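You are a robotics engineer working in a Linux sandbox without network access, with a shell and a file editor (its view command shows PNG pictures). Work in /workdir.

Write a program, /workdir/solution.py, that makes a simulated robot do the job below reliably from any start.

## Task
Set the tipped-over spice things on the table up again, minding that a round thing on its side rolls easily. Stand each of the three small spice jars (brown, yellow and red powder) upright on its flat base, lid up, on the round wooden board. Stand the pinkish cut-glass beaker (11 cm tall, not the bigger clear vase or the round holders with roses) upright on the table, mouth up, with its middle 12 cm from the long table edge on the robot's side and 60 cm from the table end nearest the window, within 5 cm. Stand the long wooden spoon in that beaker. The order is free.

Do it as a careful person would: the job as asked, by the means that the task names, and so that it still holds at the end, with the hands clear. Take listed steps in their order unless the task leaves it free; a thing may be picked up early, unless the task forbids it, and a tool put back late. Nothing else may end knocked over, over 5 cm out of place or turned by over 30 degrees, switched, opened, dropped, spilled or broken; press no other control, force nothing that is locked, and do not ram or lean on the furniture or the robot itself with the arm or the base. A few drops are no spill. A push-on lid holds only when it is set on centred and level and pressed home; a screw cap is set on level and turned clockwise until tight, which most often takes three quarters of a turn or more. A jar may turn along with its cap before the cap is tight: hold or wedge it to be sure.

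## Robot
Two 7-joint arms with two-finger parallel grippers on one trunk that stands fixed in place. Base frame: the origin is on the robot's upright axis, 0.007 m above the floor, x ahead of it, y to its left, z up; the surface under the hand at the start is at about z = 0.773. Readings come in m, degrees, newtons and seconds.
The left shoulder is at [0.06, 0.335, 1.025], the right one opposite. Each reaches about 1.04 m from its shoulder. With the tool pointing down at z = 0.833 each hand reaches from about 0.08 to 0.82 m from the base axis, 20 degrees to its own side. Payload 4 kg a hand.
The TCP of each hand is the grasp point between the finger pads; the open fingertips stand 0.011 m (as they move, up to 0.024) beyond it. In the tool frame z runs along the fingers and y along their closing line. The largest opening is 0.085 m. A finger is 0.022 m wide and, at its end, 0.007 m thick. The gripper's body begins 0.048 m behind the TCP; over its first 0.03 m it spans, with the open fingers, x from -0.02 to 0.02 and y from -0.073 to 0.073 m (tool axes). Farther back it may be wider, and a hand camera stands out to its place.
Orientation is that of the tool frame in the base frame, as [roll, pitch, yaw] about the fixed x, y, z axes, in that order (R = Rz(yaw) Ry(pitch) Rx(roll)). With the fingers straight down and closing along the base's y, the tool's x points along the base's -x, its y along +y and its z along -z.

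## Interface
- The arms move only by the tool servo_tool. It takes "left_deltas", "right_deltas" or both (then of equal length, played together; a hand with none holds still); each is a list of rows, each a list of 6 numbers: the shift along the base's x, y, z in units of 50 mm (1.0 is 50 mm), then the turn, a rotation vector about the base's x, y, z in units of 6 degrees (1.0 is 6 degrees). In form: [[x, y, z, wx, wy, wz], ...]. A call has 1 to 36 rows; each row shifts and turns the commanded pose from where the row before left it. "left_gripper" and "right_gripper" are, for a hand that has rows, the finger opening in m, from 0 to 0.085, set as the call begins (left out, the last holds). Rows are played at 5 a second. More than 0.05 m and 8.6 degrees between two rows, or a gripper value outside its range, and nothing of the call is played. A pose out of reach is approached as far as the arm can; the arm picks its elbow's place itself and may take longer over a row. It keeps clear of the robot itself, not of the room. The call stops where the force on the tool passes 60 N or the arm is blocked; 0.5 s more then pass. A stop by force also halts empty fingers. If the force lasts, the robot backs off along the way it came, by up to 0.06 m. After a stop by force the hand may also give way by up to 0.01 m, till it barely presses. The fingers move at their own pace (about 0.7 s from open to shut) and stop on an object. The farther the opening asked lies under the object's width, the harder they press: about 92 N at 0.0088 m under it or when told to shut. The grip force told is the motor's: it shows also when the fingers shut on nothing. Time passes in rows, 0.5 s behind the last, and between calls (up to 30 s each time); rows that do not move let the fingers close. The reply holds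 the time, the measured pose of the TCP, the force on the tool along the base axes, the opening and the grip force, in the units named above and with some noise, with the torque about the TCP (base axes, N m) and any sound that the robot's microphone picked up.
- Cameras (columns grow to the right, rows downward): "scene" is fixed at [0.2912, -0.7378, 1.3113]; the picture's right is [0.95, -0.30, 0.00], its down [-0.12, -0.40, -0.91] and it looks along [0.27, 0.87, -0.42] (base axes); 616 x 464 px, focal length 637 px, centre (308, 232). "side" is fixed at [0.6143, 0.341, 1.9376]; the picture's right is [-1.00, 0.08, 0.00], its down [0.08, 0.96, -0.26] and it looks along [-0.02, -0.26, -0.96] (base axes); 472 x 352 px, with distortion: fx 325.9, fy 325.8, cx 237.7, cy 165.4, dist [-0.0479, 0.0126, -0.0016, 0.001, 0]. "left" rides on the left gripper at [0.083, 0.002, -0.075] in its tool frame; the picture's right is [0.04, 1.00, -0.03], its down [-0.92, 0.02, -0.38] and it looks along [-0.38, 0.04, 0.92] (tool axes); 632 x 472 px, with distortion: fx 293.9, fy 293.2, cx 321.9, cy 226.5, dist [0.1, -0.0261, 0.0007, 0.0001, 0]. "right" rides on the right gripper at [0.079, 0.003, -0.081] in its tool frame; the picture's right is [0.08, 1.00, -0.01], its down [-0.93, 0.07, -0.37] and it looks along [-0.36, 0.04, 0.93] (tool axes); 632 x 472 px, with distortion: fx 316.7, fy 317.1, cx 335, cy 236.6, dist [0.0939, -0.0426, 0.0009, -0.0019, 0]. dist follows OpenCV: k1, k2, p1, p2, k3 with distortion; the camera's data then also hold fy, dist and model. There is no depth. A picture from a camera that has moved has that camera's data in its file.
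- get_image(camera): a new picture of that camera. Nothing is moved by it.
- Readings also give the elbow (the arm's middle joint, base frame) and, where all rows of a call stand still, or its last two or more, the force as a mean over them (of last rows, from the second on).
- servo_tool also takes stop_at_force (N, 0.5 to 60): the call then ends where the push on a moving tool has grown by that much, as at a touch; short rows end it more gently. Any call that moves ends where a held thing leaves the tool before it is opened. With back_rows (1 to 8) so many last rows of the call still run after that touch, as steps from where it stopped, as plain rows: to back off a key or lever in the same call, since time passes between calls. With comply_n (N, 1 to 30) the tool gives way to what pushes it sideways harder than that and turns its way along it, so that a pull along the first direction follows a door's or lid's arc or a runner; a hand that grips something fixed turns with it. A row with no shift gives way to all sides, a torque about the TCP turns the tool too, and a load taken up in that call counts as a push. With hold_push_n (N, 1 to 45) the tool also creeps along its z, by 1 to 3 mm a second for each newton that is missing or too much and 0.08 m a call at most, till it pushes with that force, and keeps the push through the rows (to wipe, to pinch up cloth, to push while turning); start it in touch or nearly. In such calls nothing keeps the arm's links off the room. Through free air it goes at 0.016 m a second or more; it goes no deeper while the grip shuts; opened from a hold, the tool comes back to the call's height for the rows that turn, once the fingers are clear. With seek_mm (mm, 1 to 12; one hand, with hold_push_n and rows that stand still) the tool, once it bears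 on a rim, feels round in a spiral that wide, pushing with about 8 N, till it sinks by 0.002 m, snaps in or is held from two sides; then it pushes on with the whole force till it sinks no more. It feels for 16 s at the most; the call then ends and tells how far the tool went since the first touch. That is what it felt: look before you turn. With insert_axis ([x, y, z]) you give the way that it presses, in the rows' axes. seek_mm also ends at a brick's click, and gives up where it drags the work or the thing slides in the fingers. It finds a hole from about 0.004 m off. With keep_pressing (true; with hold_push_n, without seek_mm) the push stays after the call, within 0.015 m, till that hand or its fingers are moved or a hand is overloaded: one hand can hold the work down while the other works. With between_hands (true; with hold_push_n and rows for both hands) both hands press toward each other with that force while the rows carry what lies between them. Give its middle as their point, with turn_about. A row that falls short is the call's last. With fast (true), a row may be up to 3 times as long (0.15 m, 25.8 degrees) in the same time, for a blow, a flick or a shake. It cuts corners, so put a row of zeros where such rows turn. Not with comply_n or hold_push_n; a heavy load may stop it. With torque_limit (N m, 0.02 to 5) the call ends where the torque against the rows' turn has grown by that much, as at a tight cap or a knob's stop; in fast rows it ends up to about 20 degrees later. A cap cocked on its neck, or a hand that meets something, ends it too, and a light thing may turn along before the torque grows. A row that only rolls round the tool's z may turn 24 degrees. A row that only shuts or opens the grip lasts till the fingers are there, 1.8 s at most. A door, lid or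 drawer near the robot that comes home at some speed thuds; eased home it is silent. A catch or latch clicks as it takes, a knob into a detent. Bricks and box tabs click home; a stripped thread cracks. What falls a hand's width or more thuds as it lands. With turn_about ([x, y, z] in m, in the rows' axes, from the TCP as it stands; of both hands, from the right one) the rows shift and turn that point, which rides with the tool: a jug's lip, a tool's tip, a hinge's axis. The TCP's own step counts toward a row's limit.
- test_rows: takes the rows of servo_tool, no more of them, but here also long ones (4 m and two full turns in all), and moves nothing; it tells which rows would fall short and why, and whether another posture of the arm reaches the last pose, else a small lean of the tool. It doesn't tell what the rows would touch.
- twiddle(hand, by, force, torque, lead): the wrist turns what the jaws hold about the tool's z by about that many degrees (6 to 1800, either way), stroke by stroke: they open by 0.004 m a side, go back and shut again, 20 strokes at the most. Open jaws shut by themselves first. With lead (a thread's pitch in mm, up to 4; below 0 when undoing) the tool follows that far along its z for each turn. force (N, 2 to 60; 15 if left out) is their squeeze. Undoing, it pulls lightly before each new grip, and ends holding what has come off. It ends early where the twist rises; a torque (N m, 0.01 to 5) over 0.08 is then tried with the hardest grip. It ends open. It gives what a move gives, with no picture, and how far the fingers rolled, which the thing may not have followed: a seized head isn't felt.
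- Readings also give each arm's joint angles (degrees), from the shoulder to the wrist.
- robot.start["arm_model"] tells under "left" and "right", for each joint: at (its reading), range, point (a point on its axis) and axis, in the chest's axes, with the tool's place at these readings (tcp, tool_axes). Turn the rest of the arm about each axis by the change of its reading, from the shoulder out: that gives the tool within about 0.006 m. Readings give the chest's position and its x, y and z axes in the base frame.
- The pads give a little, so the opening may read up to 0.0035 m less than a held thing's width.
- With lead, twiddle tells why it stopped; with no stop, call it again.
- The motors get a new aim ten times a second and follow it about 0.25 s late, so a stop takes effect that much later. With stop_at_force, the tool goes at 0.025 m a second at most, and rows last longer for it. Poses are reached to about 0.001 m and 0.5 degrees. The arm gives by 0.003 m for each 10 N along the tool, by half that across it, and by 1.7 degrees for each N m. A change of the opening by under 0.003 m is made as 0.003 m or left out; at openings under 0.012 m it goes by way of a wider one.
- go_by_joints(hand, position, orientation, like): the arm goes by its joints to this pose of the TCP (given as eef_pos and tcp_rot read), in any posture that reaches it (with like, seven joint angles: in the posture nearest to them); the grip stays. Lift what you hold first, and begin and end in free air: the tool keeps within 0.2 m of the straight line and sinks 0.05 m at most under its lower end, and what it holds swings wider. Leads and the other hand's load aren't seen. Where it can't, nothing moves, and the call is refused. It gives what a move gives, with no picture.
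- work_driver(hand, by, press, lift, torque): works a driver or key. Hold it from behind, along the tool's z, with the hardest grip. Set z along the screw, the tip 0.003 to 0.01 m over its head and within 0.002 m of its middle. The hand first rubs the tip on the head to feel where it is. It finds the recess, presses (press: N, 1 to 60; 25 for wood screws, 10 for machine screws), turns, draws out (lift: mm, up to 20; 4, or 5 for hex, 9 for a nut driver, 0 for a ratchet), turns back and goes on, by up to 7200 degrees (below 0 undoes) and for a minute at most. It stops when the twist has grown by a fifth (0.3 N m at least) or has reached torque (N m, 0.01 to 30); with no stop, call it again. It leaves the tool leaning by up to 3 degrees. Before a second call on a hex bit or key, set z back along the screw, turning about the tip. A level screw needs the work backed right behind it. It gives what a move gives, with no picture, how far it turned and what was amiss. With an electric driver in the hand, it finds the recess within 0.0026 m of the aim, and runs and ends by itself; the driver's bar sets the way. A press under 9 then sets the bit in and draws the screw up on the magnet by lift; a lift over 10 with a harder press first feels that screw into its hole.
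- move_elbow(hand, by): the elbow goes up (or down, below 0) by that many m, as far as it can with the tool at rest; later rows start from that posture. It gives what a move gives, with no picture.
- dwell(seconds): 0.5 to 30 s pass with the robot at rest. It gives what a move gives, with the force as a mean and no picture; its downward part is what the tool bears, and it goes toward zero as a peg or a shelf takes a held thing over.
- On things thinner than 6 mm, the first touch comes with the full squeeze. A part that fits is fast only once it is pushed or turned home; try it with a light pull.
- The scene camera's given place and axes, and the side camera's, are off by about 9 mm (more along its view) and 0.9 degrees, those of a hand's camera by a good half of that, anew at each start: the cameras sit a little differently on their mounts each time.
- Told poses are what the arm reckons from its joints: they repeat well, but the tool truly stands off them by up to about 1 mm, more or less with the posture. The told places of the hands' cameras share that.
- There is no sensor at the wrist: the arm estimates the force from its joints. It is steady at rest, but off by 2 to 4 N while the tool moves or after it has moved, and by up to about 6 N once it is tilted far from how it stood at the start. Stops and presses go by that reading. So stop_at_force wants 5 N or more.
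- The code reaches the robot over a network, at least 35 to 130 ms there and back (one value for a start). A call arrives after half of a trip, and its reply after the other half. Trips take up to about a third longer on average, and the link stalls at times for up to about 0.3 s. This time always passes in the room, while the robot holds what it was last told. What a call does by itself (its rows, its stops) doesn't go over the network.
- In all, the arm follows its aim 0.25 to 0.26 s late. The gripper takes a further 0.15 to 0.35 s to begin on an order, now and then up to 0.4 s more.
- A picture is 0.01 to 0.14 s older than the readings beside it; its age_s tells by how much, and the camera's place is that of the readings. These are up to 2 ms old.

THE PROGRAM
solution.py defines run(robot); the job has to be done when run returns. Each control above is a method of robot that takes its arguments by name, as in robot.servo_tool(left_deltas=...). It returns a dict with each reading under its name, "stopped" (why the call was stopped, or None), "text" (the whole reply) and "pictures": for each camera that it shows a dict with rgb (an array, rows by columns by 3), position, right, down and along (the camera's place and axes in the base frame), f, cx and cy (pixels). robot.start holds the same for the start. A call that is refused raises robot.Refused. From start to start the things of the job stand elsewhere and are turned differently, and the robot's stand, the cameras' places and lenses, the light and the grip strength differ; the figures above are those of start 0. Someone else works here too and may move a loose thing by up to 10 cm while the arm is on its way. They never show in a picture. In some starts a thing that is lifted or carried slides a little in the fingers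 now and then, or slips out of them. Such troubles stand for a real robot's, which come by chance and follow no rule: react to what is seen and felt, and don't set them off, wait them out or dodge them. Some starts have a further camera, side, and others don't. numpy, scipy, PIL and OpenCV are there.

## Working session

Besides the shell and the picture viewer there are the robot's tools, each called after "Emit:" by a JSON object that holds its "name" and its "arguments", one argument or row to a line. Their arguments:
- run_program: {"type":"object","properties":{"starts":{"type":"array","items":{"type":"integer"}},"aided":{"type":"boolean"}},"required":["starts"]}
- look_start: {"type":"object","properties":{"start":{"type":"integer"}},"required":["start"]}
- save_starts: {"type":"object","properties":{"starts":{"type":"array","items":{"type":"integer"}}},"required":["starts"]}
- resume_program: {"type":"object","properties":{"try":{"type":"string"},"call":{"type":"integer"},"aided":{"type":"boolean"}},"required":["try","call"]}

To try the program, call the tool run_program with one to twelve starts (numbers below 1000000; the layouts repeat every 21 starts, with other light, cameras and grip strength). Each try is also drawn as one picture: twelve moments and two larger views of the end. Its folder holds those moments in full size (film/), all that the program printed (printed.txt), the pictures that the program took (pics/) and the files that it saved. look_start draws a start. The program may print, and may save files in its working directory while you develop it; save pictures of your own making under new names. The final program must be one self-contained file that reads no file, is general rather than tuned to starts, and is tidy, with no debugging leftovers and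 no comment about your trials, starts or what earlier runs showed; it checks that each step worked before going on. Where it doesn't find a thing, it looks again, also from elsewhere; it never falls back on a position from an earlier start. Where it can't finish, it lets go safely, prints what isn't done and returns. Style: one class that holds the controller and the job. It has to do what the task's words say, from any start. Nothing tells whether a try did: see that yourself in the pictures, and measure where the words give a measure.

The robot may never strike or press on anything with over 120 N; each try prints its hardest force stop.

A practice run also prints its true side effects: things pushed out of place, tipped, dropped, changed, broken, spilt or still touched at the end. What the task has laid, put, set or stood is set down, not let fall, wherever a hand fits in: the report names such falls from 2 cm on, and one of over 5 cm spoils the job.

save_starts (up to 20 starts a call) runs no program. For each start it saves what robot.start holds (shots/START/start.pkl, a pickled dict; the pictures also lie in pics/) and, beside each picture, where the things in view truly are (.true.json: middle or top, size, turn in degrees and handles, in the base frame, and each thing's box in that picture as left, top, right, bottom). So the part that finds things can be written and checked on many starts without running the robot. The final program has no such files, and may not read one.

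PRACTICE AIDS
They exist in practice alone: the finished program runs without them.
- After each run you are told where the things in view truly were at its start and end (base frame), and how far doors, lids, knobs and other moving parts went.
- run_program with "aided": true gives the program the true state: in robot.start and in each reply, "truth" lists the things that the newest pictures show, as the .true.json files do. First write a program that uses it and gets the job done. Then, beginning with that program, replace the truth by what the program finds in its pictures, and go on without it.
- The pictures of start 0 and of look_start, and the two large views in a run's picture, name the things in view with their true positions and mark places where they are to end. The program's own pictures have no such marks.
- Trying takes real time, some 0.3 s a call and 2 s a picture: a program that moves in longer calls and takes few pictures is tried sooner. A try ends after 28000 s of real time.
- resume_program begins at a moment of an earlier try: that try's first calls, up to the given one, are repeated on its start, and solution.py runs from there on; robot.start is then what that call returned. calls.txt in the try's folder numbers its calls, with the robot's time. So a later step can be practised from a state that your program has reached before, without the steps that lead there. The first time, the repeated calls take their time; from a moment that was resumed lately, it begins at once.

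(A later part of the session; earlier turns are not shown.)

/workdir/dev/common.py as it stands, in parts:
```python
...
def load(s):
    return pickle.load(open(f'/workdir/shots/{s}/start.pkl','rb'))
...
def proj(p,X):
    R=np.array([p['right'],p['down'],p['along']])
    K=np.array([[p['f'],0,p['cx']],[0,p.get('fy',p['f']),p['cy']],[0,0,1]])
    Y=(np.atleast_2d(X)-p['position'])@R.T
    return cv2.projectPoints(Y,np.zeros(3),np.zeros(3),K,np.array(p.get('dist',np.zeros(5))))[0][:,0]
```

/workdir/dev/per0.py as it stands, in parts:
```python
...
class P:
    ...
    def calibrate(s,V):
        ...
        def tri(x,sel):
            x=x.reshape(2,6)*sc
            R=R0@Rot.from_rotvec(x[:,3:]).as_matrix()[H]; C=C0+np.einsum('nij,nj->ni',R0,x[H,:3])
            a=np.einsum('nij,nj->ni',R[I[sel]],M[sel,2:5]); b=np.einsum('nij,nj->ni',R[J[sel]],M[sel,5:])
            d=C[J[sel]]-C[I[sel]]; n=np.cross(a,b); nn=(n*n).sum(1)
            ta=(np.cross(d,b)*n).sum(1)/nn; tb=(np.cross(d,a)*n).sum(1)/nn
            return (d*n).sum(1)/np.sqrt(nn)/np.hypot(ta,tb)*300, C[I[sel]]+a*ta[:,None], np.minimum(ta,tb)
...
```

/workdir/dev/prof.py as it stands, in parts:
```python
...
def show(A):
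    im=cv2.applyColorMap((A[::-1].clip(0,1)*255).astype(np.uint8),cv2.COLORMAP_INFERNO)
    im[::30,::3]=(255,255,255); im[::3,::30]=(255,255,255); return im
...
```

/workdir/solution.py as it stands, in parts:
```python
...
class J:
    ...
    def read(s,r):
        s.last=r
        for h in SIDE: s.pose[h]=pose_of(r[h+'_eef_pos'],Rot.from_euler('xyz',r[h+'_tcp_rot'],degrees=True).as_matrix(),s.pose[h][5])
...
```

```bash
cd /workdir; cat > dev/p0_head.py <<'E'
"""Stands the spice jars on the board, the beaker at its place and the spoon in the beaker.

The job runs in rounds. Each round looks the table over with both hand cameras, finds the
things by their outlines, and moves one thing that is not yet as it should be. The next
round's look is the check of that step.

A hand's pose is (x, y, z, lean_x, lean_y, spin) in metres and degrees: the fingers lean from
straight down toward the base's x and y, and the spin counts whole turns of the wrist.
A thing's frame has its origin in its foot (the spoon's: the tip of its bowl) and z along it.
"""
import itertools
from types import SimpleNamespace as Record

import cv2
import numpy as np
from scipy import ndimage
from scipy.optimize import least_squares
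from scipy.spatial.transform import Rotation

# The task's measures for the beaker.
FROM_EDGE, FROM_END, WELL_PLACED = 0.12, 0.60, 0.03

# The robot.
SIDE = {"left": 1, "right": -1}
SHOULDER = np.array([0.06, 0.335, 1.025])
WRIST_TO_TCP = 0.31
WIDE = 0.085
UP = np.array([0.0, 0.0, 1.0])

# Poses from which the left hand looks at the table; the right one mirrors them.
STATIONS = np.array([
    (0.45, 0.42, 1.12, 22, -35, -70),
    (0.64, 0.38, 1.13, 18, -32, -60),
    (0.64, 0.16, 1.15, 28, -5, -10),
    (0.40, 0.17, 1.15, 37, -6, -10),
    (0.46, 0.54, 1.15, 22, 4, 0),
])

# The map of the table: rows along x, columns along y.
CELL = 0.002
MAP_ORIGIN = np.array([0.26, -1.0])
MAP_SHAPE = (420, 900)

# Nominal shapes: sides as lines of (height, radius), rims as (height, radius, way of facing),
# and a flat oval as (height of its middle, half length, half width).
SHAPES = {
    "jar": dict(sides=[[(0.004, 0.0218), (0.070, 0.0218)], [(0.086, 0.0198), (0.102, 0.0198)]],
                rims=[(0.103, 0.019, 1), (0.001, 0.020, -1)]),
    "beaker": dict(sides=[[(0.003, 0.032), (0.018, 0.0365), (0.035, 0.0385), (0.055, 0.0395),
                           (0.070, 0.039), (0.090, 0.037), (0.106, 0.0345)]],
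                   rims=[(0.108, 0.034, 1), (0.002, 0.031, -1)]),
    "spoon": dict(sides=[[(0.088, 0.0052), (0.292, 0.0063)]], oval=(0.042, 0.042, 0.024)),
    "cup": dict(sides=[[(0.050, 0.0365), (0.092, 0.039)]], rims=[(0.094, 0.039, 1)]),
    "bowl": dict(rims=[(0.085, 0.087, 1)]),
    "board": dict(rims=[(0.023, 0.160, 1)]),
}
JAR_RADIUS, JAR_HEIGHT, LID_MIDDLE = 0.0215, 0.103, 0.094
BEAKER_HEIGHT, BEAKER_FLOOR = 0.109, 0.010
HANDLE_RADIUS = 0.006
BOARD_HEIGHT = 0.024
MAT_HEIGHT = 0.002


E
cat > dev/p2_see.py <<'E'
    # ------------------------------------------------------------------ pictures

    def make_view(self, hand, picture):
        """Straightens a hand camera's picture and masks that hand's fingers in it."""
        lens = np.array([[picture["f"], 0, picture["cx"]],
                         [0, picture.get("fy", picture["f"]), picture["cy"]], [0, 0, 1]])
        raw = np.ascontiguousarray(picture["rgb"], np.uint8)
        maps = cv2.initUndistortRectifyMap(lens, np.array(picture.get("dist", np.zeros(5)), float),
                                           None, lens, raw.shape[1::-1], cv2.CV_32FC1)
        axes = np.column_stack([picture[name] for name in ("right", "down", "along")])
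        view = Record(hand=hand, lens=lens, told_at=np.array(picture["position"], float),
                      told_axes=Rotation.from_matrix(axes).as_matrix())
        straight = cv2.remap(raw, *maps, cv2.INTER_CUBIC, borderMode=cv2.BORDER_REPLICATE)
        view.rgb = straight.astype(np.float32) / 255
        self.correct(view)

        free = cv2.remap(np.ones(raw.shape[:2], np.uint8), *maps, cv2.INTER_NEAREST)
        half = self.reading[hand + "_gripper_width"] / 2
        pad = ((-0.015, 0.015), (half - 0.003, half + 0.018), (-0.03, self.finger_reach(2 * half) + 0.005))
        knuckle = ((-0.022, 0.022), (half - 0.003, 0.078), (-0.055, -0.02))
        pose = self.pose[hand]
        for box, side in itertools.product((pad, knuckle), (1, -1)):
            corners = np.array(list(itertools.product(*box))) * [1, side, 1]
            pixels = self.project(view, pose[:3] + corners @ self.axes_of(pose).T)
            cv2.fillConvexPoly(free, cv2.convexHull(pixels.astype(np.int32)), 0)
        view.free = cv2.erode(free, np.ones((5, 5)), borderValue=0).astype(np.float32)

        # Edges are kept as vectors of twice their angle, so that mere texture averages out.
        tones = cv2.GaussianBlur(np.log(view.rgb + 0.15), (0, 0), 0.7)
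        dx, dy = cv2.Scharr(tones, -1, 1, 0) / 32, cv2.Scharr(tones, -1, 0, 1) / 32
        steep = np.sqrt((dx * dx + dy * dy).mean(2)) + 1e-6
        weight = view.free / (steep * ((steep + cv2.GaussianBlur(steep, (0, 0), 2.5)) / 2 + 0.02))
        view.sharp = np.dstack([(dx * dx - dy * dy).mean(2) * weight, 2 * (dx * dy).mean(2) * weight, view.free])
        view.soft = cv2.GaussianBlur(view.sharp, (0, 0), 2.5)
        return view

    def correct(self, view):
        """Applies what is known of a camera's true seat and colour cast."""
        seat = self.seat[view.hand]
        view.at = view.told_at + view.told_axes @ seat[:3]
        view.axes = view.told_axes @ Rotation.from_rotvec(seat[3:]).as_matrix()
        view.colour = cv2.GaussianBlur(view.rgb, (0, 0), 0.8) * self.white[view.hand]

    @staticmethod
    def project(view, points):
        rays = (points - view.at) @ (view.axes @ view.lens.T)
        return (rays[..., :2] / np.maximum(rays[..., 2:], 0.005)).astype(np.float32)

    @staticmethod
    def hsv(rgb):
        """Hue (degrees, from -60), saturation and value."""
        flat = cv2.cvtColor(np.float32(rgb).reshape(-1, 1, 3), cv2.COLOR_RGB2HSV).reshape(np.shape(rgb))
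        return (flat[..., 0] + 60) % 360 - 60, flat[..., 1], flat[..., 2]

    def balance_white(self, views):
        """Takes each camera's colour cast from the bright, nearly grey things that it shows."""
        for hand in SIDE:
            pixels = np.vstack([view.rgb[view.free > 0][::7] for view in views if view.hand == hand])
            pixels = pixels[pixels.max(1) < 0.98]
            for tint in (0.3, 0.15):
                balanced = pixels * self.white[hand]
                grey = pixels[balanced.min(1) > (1 - tint) * balanced.max(1)]
                white = np.median(grey[grey.mean(1) >= np.percentile(grey.mean(1), 80)], 0)
                self.white[hand] = white.mean() / white

    @staticmethod
    def match_features(views):
        """Gives pairs of view numbers and, for each pair, two camera rays to the same spot."""
        sift = cv2.SIFT_create(1500, contrastThreshold=0.015, enable_precise_upscale=True)
        rays, looks = [], []
        for view in views:
            spots, look = sift.detectAndCompute(np.uint8(255 * view.rgb.mean(2) ** 0.6), np.uint8(view.free))
            rays.append(np.array([(*spot.pt, 1) for spot in spots]) @ np.linalg.inv(view.lens).T)
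            looks.append(np.sqrt(look / look.sum(1, keepdims=True)))
        pairs, sights = [], []
        for i, j in itertools.combinations(range(len(views)), 2):
            alike = looks[i] @ looks[j].T
            own, other = np.arange(len(alike)), alike.argmax(1)
            best, mutual = alike[own, other], alike.argmax(0)[other] == own
            alike[own, other] = 0
            for k in own[mutual & (1 - best < 0.6 * (1 - alike.max(1)))]:
                pairs.append((i, j))
                sights.append((rays[i][k], rays[j][other[k]]))
        return np.array(pairs), np.array(sights)

    def calibrate(self, views):
        """Finds how the hand cameras truly sit, by making their rays meet, and the table's height."""
        pairs, sights = self.match_features(views)
        camera = np.array([list(SIDE).index(view.hand) for view in views])
        told_at = np.array([view.told_at for view in views])
        told_axes = np.array([view.told_axes for view in views])
        unit = np.repeat([0.005, 0.01], 3)

        def meet(guess, chosen):
            seats = (guess.reshape(2, 6) * unit)[camera]
            at = (told_at + np.einsum("nij,nj->ni", told_axes, seats[:, :3]))[pairs[chosen]]
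            axes = told_axes @ Rotation.from_rotvec(seats[:, 3:]).as_matrix()
            a, b = np.einsum("nkij,nkj->kni", axes[pairs[chosen]], sights[chosen])
            base, normal = at[:, 1] - at[:, 0], np.cross(a, b)
            area = (normal * normal).sum(1) + 1e-12
            far_a, far_b = ((np.cross(base, ray) * normal).sum(1) / area for ray in (b, a))
            miss = 300 * (base * normal).sum(1) / np.sqrt(area) / (np.hypot(far_a, far_b) + 1e-9)
            return miss, at[:, 0] + a * far_a[:, None], np.minimum(far_a, far_b)

        guess = np.zeros(12)
        for pixels in (10, 1.5):
            miss, _, far = meet(guess, slice(None))
            good = (abs(miss) < pixels) & (far > 0.2) & (far < 2)
            guess = least_squares(lambda g: np.r_[meet(g, good)[0], 0.3 * g], guess,
                                  loss="soft_l1", f_scale=0.3).x
        miss, spots, _ = meet(guess, good)
        heights = spots[(abs(miss) < 0.6) & (spots[:, 0] < 0.66), 2]
        levels = np.arange(0.66, 0.90, 0.0005)
        votes = np.exp(-((heights[:, None] - levels) / 0.0015) ** 2).sum(0)
        peaks = (votes == ndimage.maximum_filter1d(votes, 15)) & (votes > 0.5 * votes.max())
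        self.table_z = levels[peaks][0]
        self.seat = dict(zip(SIDE, guess.reshape(2, 6) * unit))
        self.balance_white(views)
        for view in views:
            self.correct(view)

    # ------------------------------------------------------------------ maps

    def flatten(self, view, image, height):
        """Redraws a view's image on the map, as if all in it lay at that height over the table."""
        plane = np.column_stack([(0, CELL, 0), (CELL, 0, 0), np.r_[MAP_ORIGIN, self.table_z + height] - view.at])
        warp = view.lens @ view.axes.T @ plane
        flat = cv2.warpPerspective(image, warp, MAP_SHAPE[::-1], flags=cv2.INTER_LINEAR | cv2.WARP_INVERSE_MAP)
        rows, columns = np.ogrid[:MAP_SHAPE[0], :MAP_SHAPE[1]]
        flat[warp[2, 0] * columns < -warp[2, 1] * rows - warp[2, 2]] = 0
        return flat

    def top_view(self, views, height):
        """The views' median colour of each map cell at that height; black where none shows it."""
        seen = np.array([self.flatten(view, view.free, height) > 0.99 for view in views])
        stack = np.array([self.flatten(view, view.colour, height) for view in views])
        stack[~seen] = np.inf
        stack.sort(0)
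        middle = np.maximum(seen.sum(0) - 1, 0) // 2
        return np.nan_to_num(np.take_along_axis(stack, middle[None, ..., None], 0)[0], posinf=0)

    def places(self, mask, height, step):
        """Points on a grid of that many cells where the mask is set."""
        cells = np.argwhere(mask[::step, ::step]) * step
        return np.column_stack([MAP_ORIGIN + cells * CELL, np.full(len(cells), self.table_z + height)])

    def on_table(self, points):
        """Distances of points from the table's near edge and from its end at the window."""
        return np.moveaxis((points[..., :2] - self.corner) @ self.table_axes, -1, 0)

    @staticmethod
    def disc(radius):
        cells = 2 * round(radius / CELL) + 1
        return cv2.getStructuringElement(cv2.MORPH_ELLIPSE, (cells, cells))

    # ------------------------------------------------------------------ outlines

    @staticmethod
    def make_shape(sides=(), rims=(), oval=None):
        """Samples a shape: stations on its round sides, points on its edges, and its whole skin."""
        stations, edges, skin = [], [], []

        def circle(count):
            return [np.array([np.cos(a), np.sin(a), 0]) for a in np.arange(count) * 2 * np.pi / count]

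        for line in sides:
            heights, radii = np.transpose(line)
            along = np.linspace(heights[0], heights[-1], min(3 + int(np.ptp(heights) / 0.009), 16))
            wide = np.interp(along, heights, radii)
            stations += [(*station, side) for station in zip(along, wide, np.gradient(wide, along))
                         for side in (1, -1)]
            skin += [UP * height + out * np.interp(height, heights, radii)
                     for height in np.arange(heights[0], heights[-1] + 0.003, 0.004)
                     for out in circle(int(1600 * radii.max()))]
        for height, radius, facing in rims:
            edges += [(UP * height + out * radius, np.cross(UP, out), UP * facing, out)
                      for out in circle(int(14 + 450 * radius))]
            skin += [UP * height + out * radius for out in circle(int(1600 * radius))]
        if oval:
            middle, half_length, half_width = oval
            face = np.array([1.0, 0, 0])
            for c, s, _ in circle(24):
                point = np.array([0.004, s * half_width, middle + c * half_length])
                edges.append((point, (0, c * half_width, -s * half_length), face, -face))
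            skin += [(x, s * half_width * part, middle + c * half_length * part)
                     for c, s, _ in circle(50) for x, part in ((0.008, 1), (-0.004, 0.5))]
        return Record(stations=np.float32(stations).reshape(-1, 4).T,
                      edges=np.float32(edges).transpose(1, 0, 2), skin=np.array(skin))

    def outline(self, kind, view, at, axes, size):
        """For many poses of a shape: its outline's points and normals in a camera's frame, and which show."""
        shape = self.shapes[kind]
        foot = np.float32((at - view.at) @ view.axes / size[:, None])
        turned = np.float32(axes.transpose(0, 2, 1) @ view.axes)
        eye = -np.einsum("nij,nj->ni", turned, foot)

        point, tangent, face, flank = shape.edges
        sight = point - eye[:, None]
        shows = ((sight * face).sum(2) < 0) | ((sight * flank).sum(2) < 0)

        height, radius, slope, side = shape.stations
        aside = np.hypot(eye[:, :1], eye[:, 1:2]) + 1e-6
        cos = (radius + slope * (eye[:, 2:] - height)) / aside
        sin = side * np.sqrt(np.maximum(1 - cos * cos, 0))
        out_x = (cos * eye[:, :1] - sin * eye[:, 1:2]) / aside
        out_y = (cos * eye[:, 1:2] + sin * eye[:, :1]) / aside
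        grazing = np.dstack(np.broadcast_arrays(radius * out_x, radius * out_y, height)) - eye[:, None]
        normal = np.dstack(np.broadcast_arrays(out_x, out_y, -slope))
        return (np.hstack([sight, grazing]) @ turned, np.hstack([np.cross(sight, tangent), normal]) @ turned,
                np.hstack([shows, abs(cos) < 1]))

    def support(self, kind, views, at, axes, size=1.0, edges="sharp"):
        """How well the pictures' edges follow a shape's outline, for many poses: 0 not at all, about 1 fully."""
        axes, size = np.broadcast_to(axes, (len(at), 3, 3)), np.broadcast_to(size, len(at))
        total, count = np.zeros(len(at)), np.full(len(at), 3.0 * len(views))
        for view in views:
            pixels = self.project(view, at + 0.05 * axes[:, :, 2])
            framed = np.flatnonzero((abs(pixels - view.lens[:2, 2]) < 1.3 * view.lens[:2, 2]).all(1))
            for some in (framed[i:i + 4000] for i in range(0, len(framed), 4000)):
                sight, normal, shows = self.outline(kind, view, at[some], axes[some], size[some])
                pixels = sight @ np.float32(view.lens[:2].T) / np.maximum(sight[..., 2:], 0.005)
                found = cv2.remap(getattr(view, edges), pixels, None, cv2.INTER_LINEAR)
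                x, y = normal[..., 0], normal[..., 1]
                along = (found[..., 0] * (x * x - y * y) + found[..., 1] * 2 * x * y) / (x * x + y * y + 1e-12)
                total[some] += (along * shows).sum(1)
                count[some] += (found[..., 2] * shows).sum(1)
        return total / count

    def fit(self, thing, views, shifts=((0.004, 0, 0), (0, 0.004, 0)), turns=(), growth=0.0, pivot=0.05):
        """Gives the thing as it best fits the pictures nearby.

        It may move by about the given shifts, turn by about the given rotation vectors round the
        point of its axis at the pivot's height, and change its size by about the growth.
        """
        ways = np.array([(*shift, 0, 0, 0, 0) for shift in shifts] + [(0, 0, 0, *turn, 0) for turn in turns]
                        + [(0, 0, 0, 0, 0, 0, growth)])

        def posed(amounts):
            change = amounts @ ways
            axes = Rotation.from_rotvec(change[:, 3:6]).as_matrix() @ thing.axes
            return (thing.at + change[:, :3] + pivot * (thing.axes[:, 2] - axes[:, :, 2]), axes,
                    np.clip(thing.size + change[:, 6], 0.88, 1.12))

        amounts = self.random.normal(size=(40 * len(ways), len(ways)))
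        amounts[0] = 0
        for edges in ["soft"] * 2 + ["sharp"] * 4:
            scores = self.support(thing.kind, views, *posed(amounts), edges)
            best = amounts[np.argsort(-scores)[:4 * len(ways)]]
            spread = 1.3 * np.cov(best.T) + 0.002 * np.eye(len(ways))
            amounts = np.vstack([best, self.random.multivariate_normal(best[:3].mean(0), spread, 20 * len(ways))])
        (at,), (axes,), (size,) = posed(best[:1])
        return self.changed(thing, at=at, axes=axes, size=size, score=scores.max())

    def search(self, kind, views, points, axes, count, pivot=0.0, **freedom):
        """Tries a shape with its pivot at all points in all orientations, and fits the best few."""
        points, axes = np.repeat(points, len(axes), 0), np.tile(axes, (len(points), 1, 1))
        at = points - pivot * axes[:, :, 2]
        scores = self.support(kind, views, at, axes, edges="soft")
        found = []
        while len(found) < count and len(scores) and scores.max() > 0.05:
            k = scores.argmax()
            found.append(self.fit(Record(kind=kind, name=kind, at=at[k], axes=axes[k], size=1.0), views, **freedom))
            scores[np.linalg.norm(points - points[k], axis=1) < 0.025] = 0
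        return sorted(found, key=lambda thing: -thing.score)

    @staticmethod
    def changed(record, **changes):
        return Record(**{**vars(record), **changes})

    @staticmethod
    def orientations(tip, step):
        """A thing's axes when tipped by that many degrees from upright, toward all sides."""
        return Rotation.from_euler("yz", [(-tip, way) for way in np.arange(0, 360, step)], degrees=True).as_matrix()

    @staticmethod
    def stands(thing):
        return thing.axes[2, 2] > 0.7

    def colours(self, thing, views, low, high, radius):
        """Hue, saturation and value of the pixels that show a thing between two heights along it."""
        pixels = [np.zeros((1, 3))]
        along, across = np.meshgrid(np.linspace(low, high, 7), np.linspace(-radius, radius, 7))
        axis = thing.axes[:, 2]
        for view in views:
            sideways = np.cross(axis, thing.at - view.at)
            if np.linalg.norm(sideways) > 0.45 * np.linalg.norm(thing.at - view.at):
                sideways /= np.linalg.norm(sideways)
                spots = self.project(view, thing.at + along[..., None] * axis + across[..., None] * sideways)
                free = cv2.remap(view.free, spots, None, cv2.INTER_NEAREST) > 0
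                pixels.append(cv2.remap(view.colour, spots, None, cv2.INTER_LINEAR)[free])
        return self.hsv(np.vstack(pixels))

E
cat > dev/p3_find.py <<'E'
    # ------------------------------------------------------------------ finding things

    def find_corner(self, views):
        """Finds the table's near edge and its end at the window, on the robot's right."""
        def darkening(points, inward):
            points = np.concatenate([points, np.full(points.shape[:-1] + (1,), self.table_z)], -1)
            total, count = 0, 0.5 * points.shape[1]
            for view in views:
                tones = np.dstack([np.log(view.colour.mean(2) + 0.05), view.free])
                outer, inner = (cv2.remap(tones, self.project(view, points + way * np.r_[inward, 0]), None,
                                          cv2.INTER_LINEAR) for way in (-0.005, 0.005))
                seen = np.minimum(outer[..., 1], inner[..., 1]) > 0.99
                total = total + (np.clip(outer[..., 0] - inner[..., 0], -0.4, 0.4) * seen).sum(1)
                count = count + seen.sum(1)
            return ndimage.uniform_filter1d(total / count, 9)

        offsets, along = np.arange(0.25, 0.62, 0.001), np.arange(-0.6, 0.6, 0.015)
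        frames = Rotation.from_euler("z", np.arange(-16, 16, 0.4), degrees=True).as_matrix()[:, :2, :2]
        grid = np.stack(np.meshgrid(offsets, along, indexing="ij"), -1)
        edge = darkening(np.vstack([grid @ frame.T for frame in frames]), (1, 0))
        turn, k = divmod(edge.argmax(), len(offsets))
        frame, near = frames[turn], offsets[k]

        ends = np.arange(-1.05, -0.5, 0.001)
        grid = np.stack(np.meshgrid(near + np.arange(0.01, 0.17, 0.005), ends), -1)
        end = darkening(grid @ frame.T, frame[:, 1])
        self.table_axes, self.corner = frame, frame @ (near, ends[end.argmax()])
        self.note("corner", edge.max(), end.max(), end[abs(ends - ends[end.argmax()]) > 0.02].max())
        return min(edge.max(), end.max()) > 0.1

    def find_board(self, views):
        """Finds the round board and the glass bowl on it."""
        hue, saturation, value = self.hsv(self.top_view(views, BOARD_HEIGHT))
        wood = np.float32((hue > 5) & (hue < 38) & (saturation > 0.4) & (value > 0.25))
        cover = cv2.filter2D(wood, -1, np.float32(self.disc(0.16)), borderType=cv2.BORDER_CONSTANT)
        upright = [np.eye(3)]
        boards = self.search("board", views, self.places(cover > 0.93 * cover.max(), 0, 2), upright, 1, growth=0.03)
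        if not boards:
            return None, None
        middle = np.linalg.norm(self.cells - boards[0].at[:2], axis=2) < 0.11
        bowls = self.search("bowl", views, self.places(middle, BOARD_HEIGHT, 2), upright, 3,
                            shifts=0.004 * np.eye(3), growth=0.04)
        return boards[0], bowls[0] if bowls else None

    def find_jars(self, views, board):
        """Finds the jars, lying or standing, on the table or on the board, by their lids."""
        lids = []
        for view in views:
            hue, saturation, value = self.hsv(view.colour)
            lid = (hue > 14) & (hue < 70) & (saturation > 0.33) & (value > 0.52)
            lids.append(np.dstack([lid * view.free, view.free]))
        from_board = np.linalg.norm(self.cells - board.at[:2], axis=2) / board.size
        inside = self.on_table(self.cells)[0] > -0.05
        found = []
        for floor, region in ((0, inside & (from_board > 0.165)), (BOARD_HEIGHT, from_board < 0.19)):
            for lying in (True, False):
                height = floor + (JAR_RADIUS if lying else LID_MIDDLE)
                votes = cv2.blur(sum(self.flatten(view, lid, height) for view, lid in zip(views, lids)), (5, 5))
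                points = self.places(region & (votes[..., 0] > 0.5 * votes[..., 1] + 0.3), height, 3)
                if lying:
                    found += self.search("jar", views, points, self.orientations(90, 10), 2 if floor else 7,
                                         LID_MIDDLE, turns=[0.08 * UP])
                else:
                    found += self.search("jar", views, points, [np.eye(3)], 4, LID_MIDDLE,
                                         shifts=np.diag([0.003, 0.003, 0.002]))
        jars = []
        for jar in sorted(found, key=lambda jar: -jar.score):
            hue, saturation, value = self.colours(jar, views, 0.090, 0.099, 0.015)
            coloured = (hue > 10) & (hue < 70) & (saturation > 0.3) & (value > 0.35)
            apart = all(self.gap(jar, other) > 0.03 for other in jars)
            self.note("jar?", self.stands(jar), jar.at + 0.05 * jar.axes[:, 2], jar.score, coloured.mean(), apart)
            if jar.score > 0.3 and coloured.mean() > 0.5 and apart and len(jars) < 3:
                jars.append(jar)
        return jars

    @staticmethod
    def gap(jar, other):
        """The least distance between two jars' axes."""
        a, b = (thing.at + np.linspace(0.015, 0.088, 8)[:, None] * thing.axes[:, 2] for thing in (jar, other))
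        return np.linalg.norm(a[:, None] - b, axis=2).min()

    def find_glasses(self, views, board):
        """Finds the beaker, and the tumblers and mugs that must not be knocked."""
        from_edge = self.on_table(self.cells)[0]
        region = (from_edge > 0.01) & (from_edge < 0.45) & (np.linalg.norm(self.cells - board.at[:2], axis=2) > 0.18)
        points = self.places(region, 0, 4)
        beakers = self.search("beaker", views, points, [np.eye(3)], 4, growth=0.025)
        cups = self.search("cup", views, points, [np.eye(3)], 6, shifts=0.004 * np.eye(3), growth=0.04)
        for b in beakers + cups:
            self.note(b.kind + "?", b.at, b.size, b.score)
        return beakers[0], cups

    def is_wooden(self, spoon, views):
        for part in ((0.02, 0.065, 0.003), (0.10, 0.28, 0.002)):
            hue, saturation, value = self.colours(spoon, views, *part)
            if np.mean((hue > 10) & (hue < 55) & (saturation > 0.15) & (value > 0.4)) < 0.5:
                return False
        return True

    def find_spoon(self, views):
        """Finds the lying spoon by its pale bowl."""
        hue, saturation, value = self.hsv(self.top_view(views, 0.01))
        pale = np.float32((hue > 15) & (hue < 50) & (saturation > 0.18) & (saturation < 0.55) & (value > 0.48))
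        from_edge = self.on_table(self.cells)[0]
        bowls = (cv2.blur(pale, (15, 15)) > 0.8) & (from_edge > -0.1) & (from_edge < 0.45)
        spoons = self.search("spoon", views, self.places(bowls, HANDLE_RADIUS, 4), self.orientations(90, 3), 3,
                             0.042, turns=[0.02 * UP], growth=0.02)
        for b in spoons:
            self.note(b.kind + "?", b.at + 0.148 * b.size * b.axes[:, 2], b.size, b.score, self.is_wooden(b, views))
        return spoons[0]

E
cat > dev/p1_move.py <<'E'
class SpiceTable:
    """The controller and the job."""

    def __init__(self, robot):
        self.robot = robot
        self.random = np.random.default_rng(0)
        self.shapes = {kind: self.make_shape(**shape) for kind, shape in SHAPES.items()}
        self.cells = MAP_ORIGIN + CELL * np.moveaxis(np.indices(MAP_SHAPE), 0, -1)
        self.seat = {hand: np.zeros(6) for hand in SIDE}
        self.white = {hand: np.ones(3, np.float32) for hand in SIDE}
        self.pose = {}

    @staticmethod
    def axes_of(pose):
        """The tool's axes, as columns, for one pose or many."""
        pose = np.asarray(pose, float)
        lean = Rotation.from_rotvec(pose[..., 3:] @ [[0, -1, 0], [1, 0, 0], [0, 0, 0]], degrees=True)
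        return (lean * Rotation.from_rotvec(pose[..., 5:] * UP, degrees=True)).as_matrix() * [1, -1, -1]

    @staticmethod
    def finger_reach(opening):
        """How far the fingertips stand beyond the TCP."""
        return np.interp(opening, (0.01, 0.03, 0.045, 0.06, 0.075, 0.085), (0.024, 0.0232, 0.0217, 0.019, 0.015, 0.011))

    def note(self, *a):
        print(*[np.round(x, 3) if isinstance(x, (float, np.floating, np.ndarray)) else x for x in a])

E
cat > dev/t1.py <<'E'
import sys,time; sys.path.insert(0,'/workdir/dev')
from common import *
exec(''.join(open(f'/workdir/dev/{n}.py').read() for n in ('p0_head','p1_move','p2_see','p3_find')))
for st in sys.argv[1:]:
    L=pickle.load(open(f'/workdir/runs/005_start{st}/log.pkl','rb')); T={}
    for l in L:
        for t in l['truth']: T[t['name']+str(t.get('centre'))]=t
    print('=====',st,[(t['name'][:7],t['centre']) for t in T.values() if any(k in t['name'] for k in('jar','beaker','wooden','tumb','mug','tin','mixing'))])
    j=SpiceTable(None); j.reading={h+'_gripper_width':0.085 for h in SIDE}; V=[]; ts=[time.time()]
    for l in L: j.pose[l['hand']]=l['pose']; V.append(j.make_view(l['hand'],l['pic']))
    ts+=[time.time()]; j.calibrate(V); ts+=[time.time()]; j.find_corner(V); V=V[2:]; ts+=[time.time()]
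    tb=[t for t in T.values() if 'strip' in t['name']][0]
    j.note('table',j.table_z-tb['top'][2],j.on_table(np.array(tb['top'])))
    b,w=j.find_board(V); j.note('board',b.at,b.size,b.score,'bowl',w.at,w.size,w.score); ts+=[time.time()]
    N=j.note; j.note=lambda *a:N(*a) if a[3]>0.22 else 0
    j.find_jars(V,b); j.note=N; ts+=[time.time()]; j.find_glasses(V,b); ts+=[time.time()]; j.find_spoon(V); ts+=[time.time()]
    print(np.diff(ts).round(1))
E
python3 dev/t1.py 0 15 19
```

```text
===== 0 [('cumin j', [0.677, 0.045, 0.847]), ('round w', [0.836, 0.054, 0.786]), ('turmeri', [0.626, -0.112, 0.795]), ('paprika', [0.568, 0.135, 0.795]), ('cut gla', [0.652, -0.226, 0.827]), ('wooden ', [0.458, 0.433, 0.781]), ('masala ', [0.503, -0.35, 0.829]), ('tumbler', [0.472, 0.595, 0.82]), ('glass m', [0.855, 0.039, 0.841])]
corner 0.253 0.148 0.144
table -0.001 [0.129 0.75 ]
board [0.833 0.048 0.772] 1.041 0.406 bowl [0.858 0.038 0.798] 0.975 0.675
jar? False [ 0.627 -0.114  0.793] 0.855 0.934 True
jar? True [0.678 0.044 0.847] 0.851 0.996 True
jar? False [0.57  0.134 0.793] 0.848 0.687 True
jar? False [ 0.624 -0.116  0.793] 0.749 0.695 False
jar? False [ 0.653 -0.093  0.793] 0.406 0.724 False
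jar? False [ 0.885 -0.592  0.793] 0.367 0.596 True
jar? True [ 0.493 -0.377  0.829] 0.329 0.0 True
jar? True [ 0.48  -0.343  0.831] 0.315 0.0 True
jar? False [ 0.885 -0.548  0.793] 0.296 0.626 True
jar? True [ 0.513 -0.326  0.824] 0.29 0.0 True
jar? True [ 0.527 -0.363  0.828] 0.268 0.0 True
beaker? [ 0.654 -0.228  0.772] 1.024 0.639
beaker? [ 0.506 -0.351  0.772] 1.12 0.446
beaker? [0.674 0.487 0.772] 1.118 0.359
beaker? [0.472 0.59  0.772] 1.001 0.34
cup? [ 0.654 -0.227  0.795] 0.92 0.571
cup? [ 0.505 -0.354  0.786] 1.056 0.543
cup? [ 0.506 -0.348  0.773] 1.081 0.504
cup? [0.473 0.593 0.77 ] 0.974 0.394
cup? [0.662 0.481 0.764] 0.893 0.327
cup? [0.787 0.52  0.755] 1.015 0.325
spoon? [0.457 0.432 0.778] 0.991 0.949 True
spoon? [0.457 0.432 0.778] 0.988 0.948 True
spoon? [0.46  0.431 0.778] 1.028 0.882 True
[0.5 1.5 2.3 0.4 1.4 0.9 0.6]
===== 15 [('cumin j', [0.588, 0.102, 0.803]), ('round w', [0.893, 0.141, 0.794]), ('turmeri', [0.631, -0.087, 0.803]), ('paprika', [0.616, 0.253, 0.803]), ('cut gla', [0.727, -0.146, 0.837]), ('wooden ', [0.541, 0.181, 0.79]), ('tumbler', [0.531, -0.289, 0.831]), ('masala ', [0.564, 0.446, 0.838]), ('glass m', [0.914, 0.128, 0.849])]
corner 0.262 0.207 0.132
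table -0.001 [0.13  0.747]
board [0.895 0.141 0.781] 1.057 0.498 bowl [0.907 0.128 0.812] 0.993 0.599
jar? False [ 0.63  -0.087  0.803] 0.876 0.92 True
jar? False [ 0.63  -0.087  0.803] 0.873 0.917 False
jar? False [0.615 0.253 0.803] 0.848 0.956 True
jar? False [0.587 0.102 0.803] 0.846 0.91 True
jar? False [ 0.627 -0.089  0.803] 0.764 0.771 False
jar? False [ 0.976 -0.495  0.803] 0.427 0.446 True
jar? False [0.618 0.106 0.803] 0.355 0.85 False
jar? True [0.564 0.42  0.838] 0.319 0.98 True
jar? True [0.536 0.445 0.842] 0.303 0.98 True
jar? True [0.563 0.474 0.835] 0.221 0.98 True
beaker? [ 0.727 -0.146  0.781] 1.039 0.66
beaker? [0.566 0.441 0.781] 1.059 0.424
beaker? [0.686 0.581 0.781] 1.068 0.354
beaker? [ 0.531 -0.288  0.781] 0.965 0.343
cup? [ 0.531 -0.291  0.792] 0.951 0.537
cup? [0.561 0.446 0.786] 1.082 0.531
cup? [ 0.726 -0.147  0.798] 0.99 0.458
cup? [0.654 0.564 0.796] 0.966 0.405
cup? [0.771 0.562 0.768] 1.028 0.33
cup? [0.843 0.43  0.773] 1.063 0.271
spoon? [0.542 0.181 0.787] 1.026 0.97 True
spoon? [0.537 0.182 0.787] 1.055 0.93 True
spoon? [0.628 0.373 0.787] 0.992 0.322 False
[0.4 1.6 2.5 0.5 1.5 1.  0.6]
===== 19 [('cumin j', [0.656, -0.042, 0.822]), ('round w', [0.831, -0.027, 0.783]), ('turmeri', [0.676, -0.13, 0.822]), ('paprika', [0.68, 0.088, 0.822]), ('cut gla', [0.645, -0.285, 0.827]), ('wooden ', [0.503, 0.296, 0.778]), ('masala ', [0.443, 0.588, 0.827]), ('glass m', [0.849, -0.041, 0.837])]
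corner 0.295 0.242 0.074
table 0.001 [0.13 0.75]
board [ 0.829 -0.027  0.771] 0.983 0.324 bowl [ 0.85  -0.041  0.796] 0.971 0.707
jar? True [0.679 0.088 0.821] 0.874 0.997 True
jar? True [ 0.656 -0.042  0.821] 0.862 0.996 True
jar? True [ 0.676 -0.131  0.821] 0.858 0.997 True
jar? True [ 0.673 -0.134  0.831] 0.501 0.98 False
jar? True [0.454 0.564 0.825] 0.463 0.0 True
jar? False [0.429 0.596 0.792] 0.461 0.538 True
jar? False [0.461 0.595 0.792] 0.433 0.82 True
jar? True [0.677 0.081 0.831] 0.405 0.993 False
jar? True [ 0.654 -0.047  0.836] 0.39 0.951 False
jar? False [0.436 0.638 0.792] 0.308 0.842 True
jar? False [ 1.01  -0.657  0.792] 0.267 0.978 True
jar? False [0.451 0.597 0.792] 0.253 0.84 True
jar? False [ 0.843 -0.622  0.792] 0.238 0.958 True
jar? False [ 0.667 -0.096  0.792] 0.221 0.557 False
beaker? [ 0.645 -0.285  0.771] 1.071 0.689
beaker? [0.44  0.588 0.771] 1.087 0.459
beaker? [0.675 0.394 0.771] 1.049 0.366
beaker? [0.781 0.435 0.771] 1.019 0.293
cup? [0.443 0.569 0.744] 0.896 0.511
cup? [0.441 0.594 0.754] 1.12 0.509
cup? [ 0.645 -0.286  0.769] 1.089 0.478
cup? [0.427 0.598 0.771] 1.034 0.322
cup? [0.66  0.402 0.748] 1.043 0.317
cup? [ 0.637 -0.595  0.785] 0.95 0.218
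spoon? [0.503 0.295 0.777] 1.053 1.066 True
spoon? [0.502 0.296 0.777] 1.057 1.064 True
spoon? [0.509 0.286 0.777] 1.041 0.725 True
[0.4 1.5 2.3 0.5 2.2 1.  0.9]
```

```bash
cd /workdir && ls && ls dev runs && cat dev/p0_head.py dev/p1_move.py
```

```text
dev
pics
runs
shots
solution.py
start0
dev:
ba.py
col.py
common.py
cov.py
m.png
m_scene0.png
m_scene1.png
m_side0.png
m_side1.png
p0_head.py
p1_move.py
p2_see.py
p3_find.py
per0.py
prof.py
t1.py

runs:
003_start0
004_start0
004_start13
004_start19
004_start4
005_start0
005_start1
005_start11
005_start15
005_start16
005_start17
005_start19
005_start3
005_start5
005_start8
"""Stands the spice jars on the board, the beaker at its place and the spoon in the beaker.

The job runs in rounds. Each round looks the table over with both hand cameras, finds the
things by their outlines, and moves one thing that is not yet as it should be. The next
round's look is the check of that step.

A hand's pose is (x, y, z, lean_x, lean_y, spin) in metres and degrees: the fingers lean from
straight down toward the base's x and y, and the spin counts whole turns of the wrist.
A thing's frame has its origin in its foot (the spoon's: the tip of its bowl) and z along it.
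"""
import itertools
from types import SimpleNamespace as Record

import cv2
import numpy as np
from scipy import ndimage
from scipy.optimize import least_squares
from scipy.spatial.transform import Rotation

# The task's measures for the beaker.
FROM_EDGE, FROM_END, WELL_PLACED = 0.12, 0.60, 0.03

# The robot.
SIDE = {"left": 1, "right": -1}
SHOULDER = np.array([0.06, 0.335, 1.025])
WRIST_TO_TCP = 0.31
WIDE = 0.085
UP = np.array([0.0, 0.0, 1.0])

# Poses from which the left hand looks at the table; the right one mirrors them.
STATIONS = np.array([
    (0.45, 0.42, 1.12, 22, -35, -70),
    (0.64, 0.38, 1.13, 18, -32, -60),
    (0.64, 0.16, 1.15, 28, -5, -10),
    (0.40, 0.17, 1.15, 37, -6, -10),
    (0.46, 0.54, 1.15, 22, 4, 0),
])

# The map of the table: rows along x, columns along y.
CELL = 0.002
MAP_ORIGIN = np.array([0.26, -1.0])
MAP_SHAPE = (420, 900)

# Nominal shapes: sides as lines of (height, radius), rims as (height, radius, way of facing),
# and a flat oval as (height of its middle, half length, half width).
SHAPES = {
    "jar": dict(sides=[[(0.004, 0.0218), (0.070, 0.0218)], [(0.086, 0.0198), (0.102, 0.0198)]],
                rims=[(0.103, 0.019, 1), (0.001, 0.020, -1)]),
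    "beaker": dict(sides=[[(0.003, 0.032), (0.018, 0.0365), (0.035, 0.0385), (0.055, 0.0395),
                           (0.070, 0.039), (0.090, 0.037), (0.106, 0.0345)]],
                   rims=[(0.108, 0.034, 1), (0.002, 0.031, -1)]),
    "spoon": dict(sides=[[(0.088, 0.0052), (0.292, 0.0063)]], oval=(0.042, 0.042, 0.024)),
    "cup": dict(sides=[[(0.050, 0.0365), (0.092, 0.039)]], rims=[(0.094, 0.039, 1)]),
    "bowl": dict(rims=[(0.085, 0.087, 1)]),
    "board": dict(rims=[(0.023, 0.160, 1)]),
}
JAR_RADIUS, JAR_HEIGHT, LID_MIDDLE = 0.0215, 0.103, 0.094
BEAKER_HEIGHT, BEAKER_FLOOR = 0.109, 0.010
HANDLE_RADIUS = 0.006
BOARD_HEIGHT = 0.024
MAT_HEIGHT = 0.002


class SpiceTable:
    """The controller and the job."""

    def __init__(self, robot):
        self.robot = robot
        self.random = np.random.default_rng(0)
        self.shapes = {kind: self.make_shape(**shape) for kind, shape in SHAPES.items()}
        self.cells = MAP_ORIGIN + CELL * np.moveaxis(np.indices(MAP_SHAPE), 0, -1)
        self.seat = {hand: np.zeros(6) for hand in SIDE}
        self.white = {hand: np.ones(3, np.float32) for hand in SIDE}
        self.pose = {}

    @staticmethod
    def axes_of(pose):
        """The tool's axes, as columns, for one pose or many."""
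        pose = np.asarray(pose, float)
        lean = Rotation.from_rotvec(pose[..., 3:] @ [[0, -1, 0], [1, 0, 0], [0, 0, 0]], degrees=True)
        return (lean * Rotation.from_rotvec(pose[..., 5:] * UP, degrees=True)).as_matrix() * [1, -1, -1]

    @staticmethod
    def finger_reach(opening):
        """How far the fingertips stand beyond the TCP."""
        return np.interp(opening, (0.01, 0.03, 0.045, 0.06, 0.075, 0.085), (0.024, 0.0232, 0.0217, 0.019, 0.015, 0.011))

    def note(self, *a):
        print(*[np.round(x, 3) if isinstance(x, (float, np.floating, np.ndarray)) else x for x in a])
```

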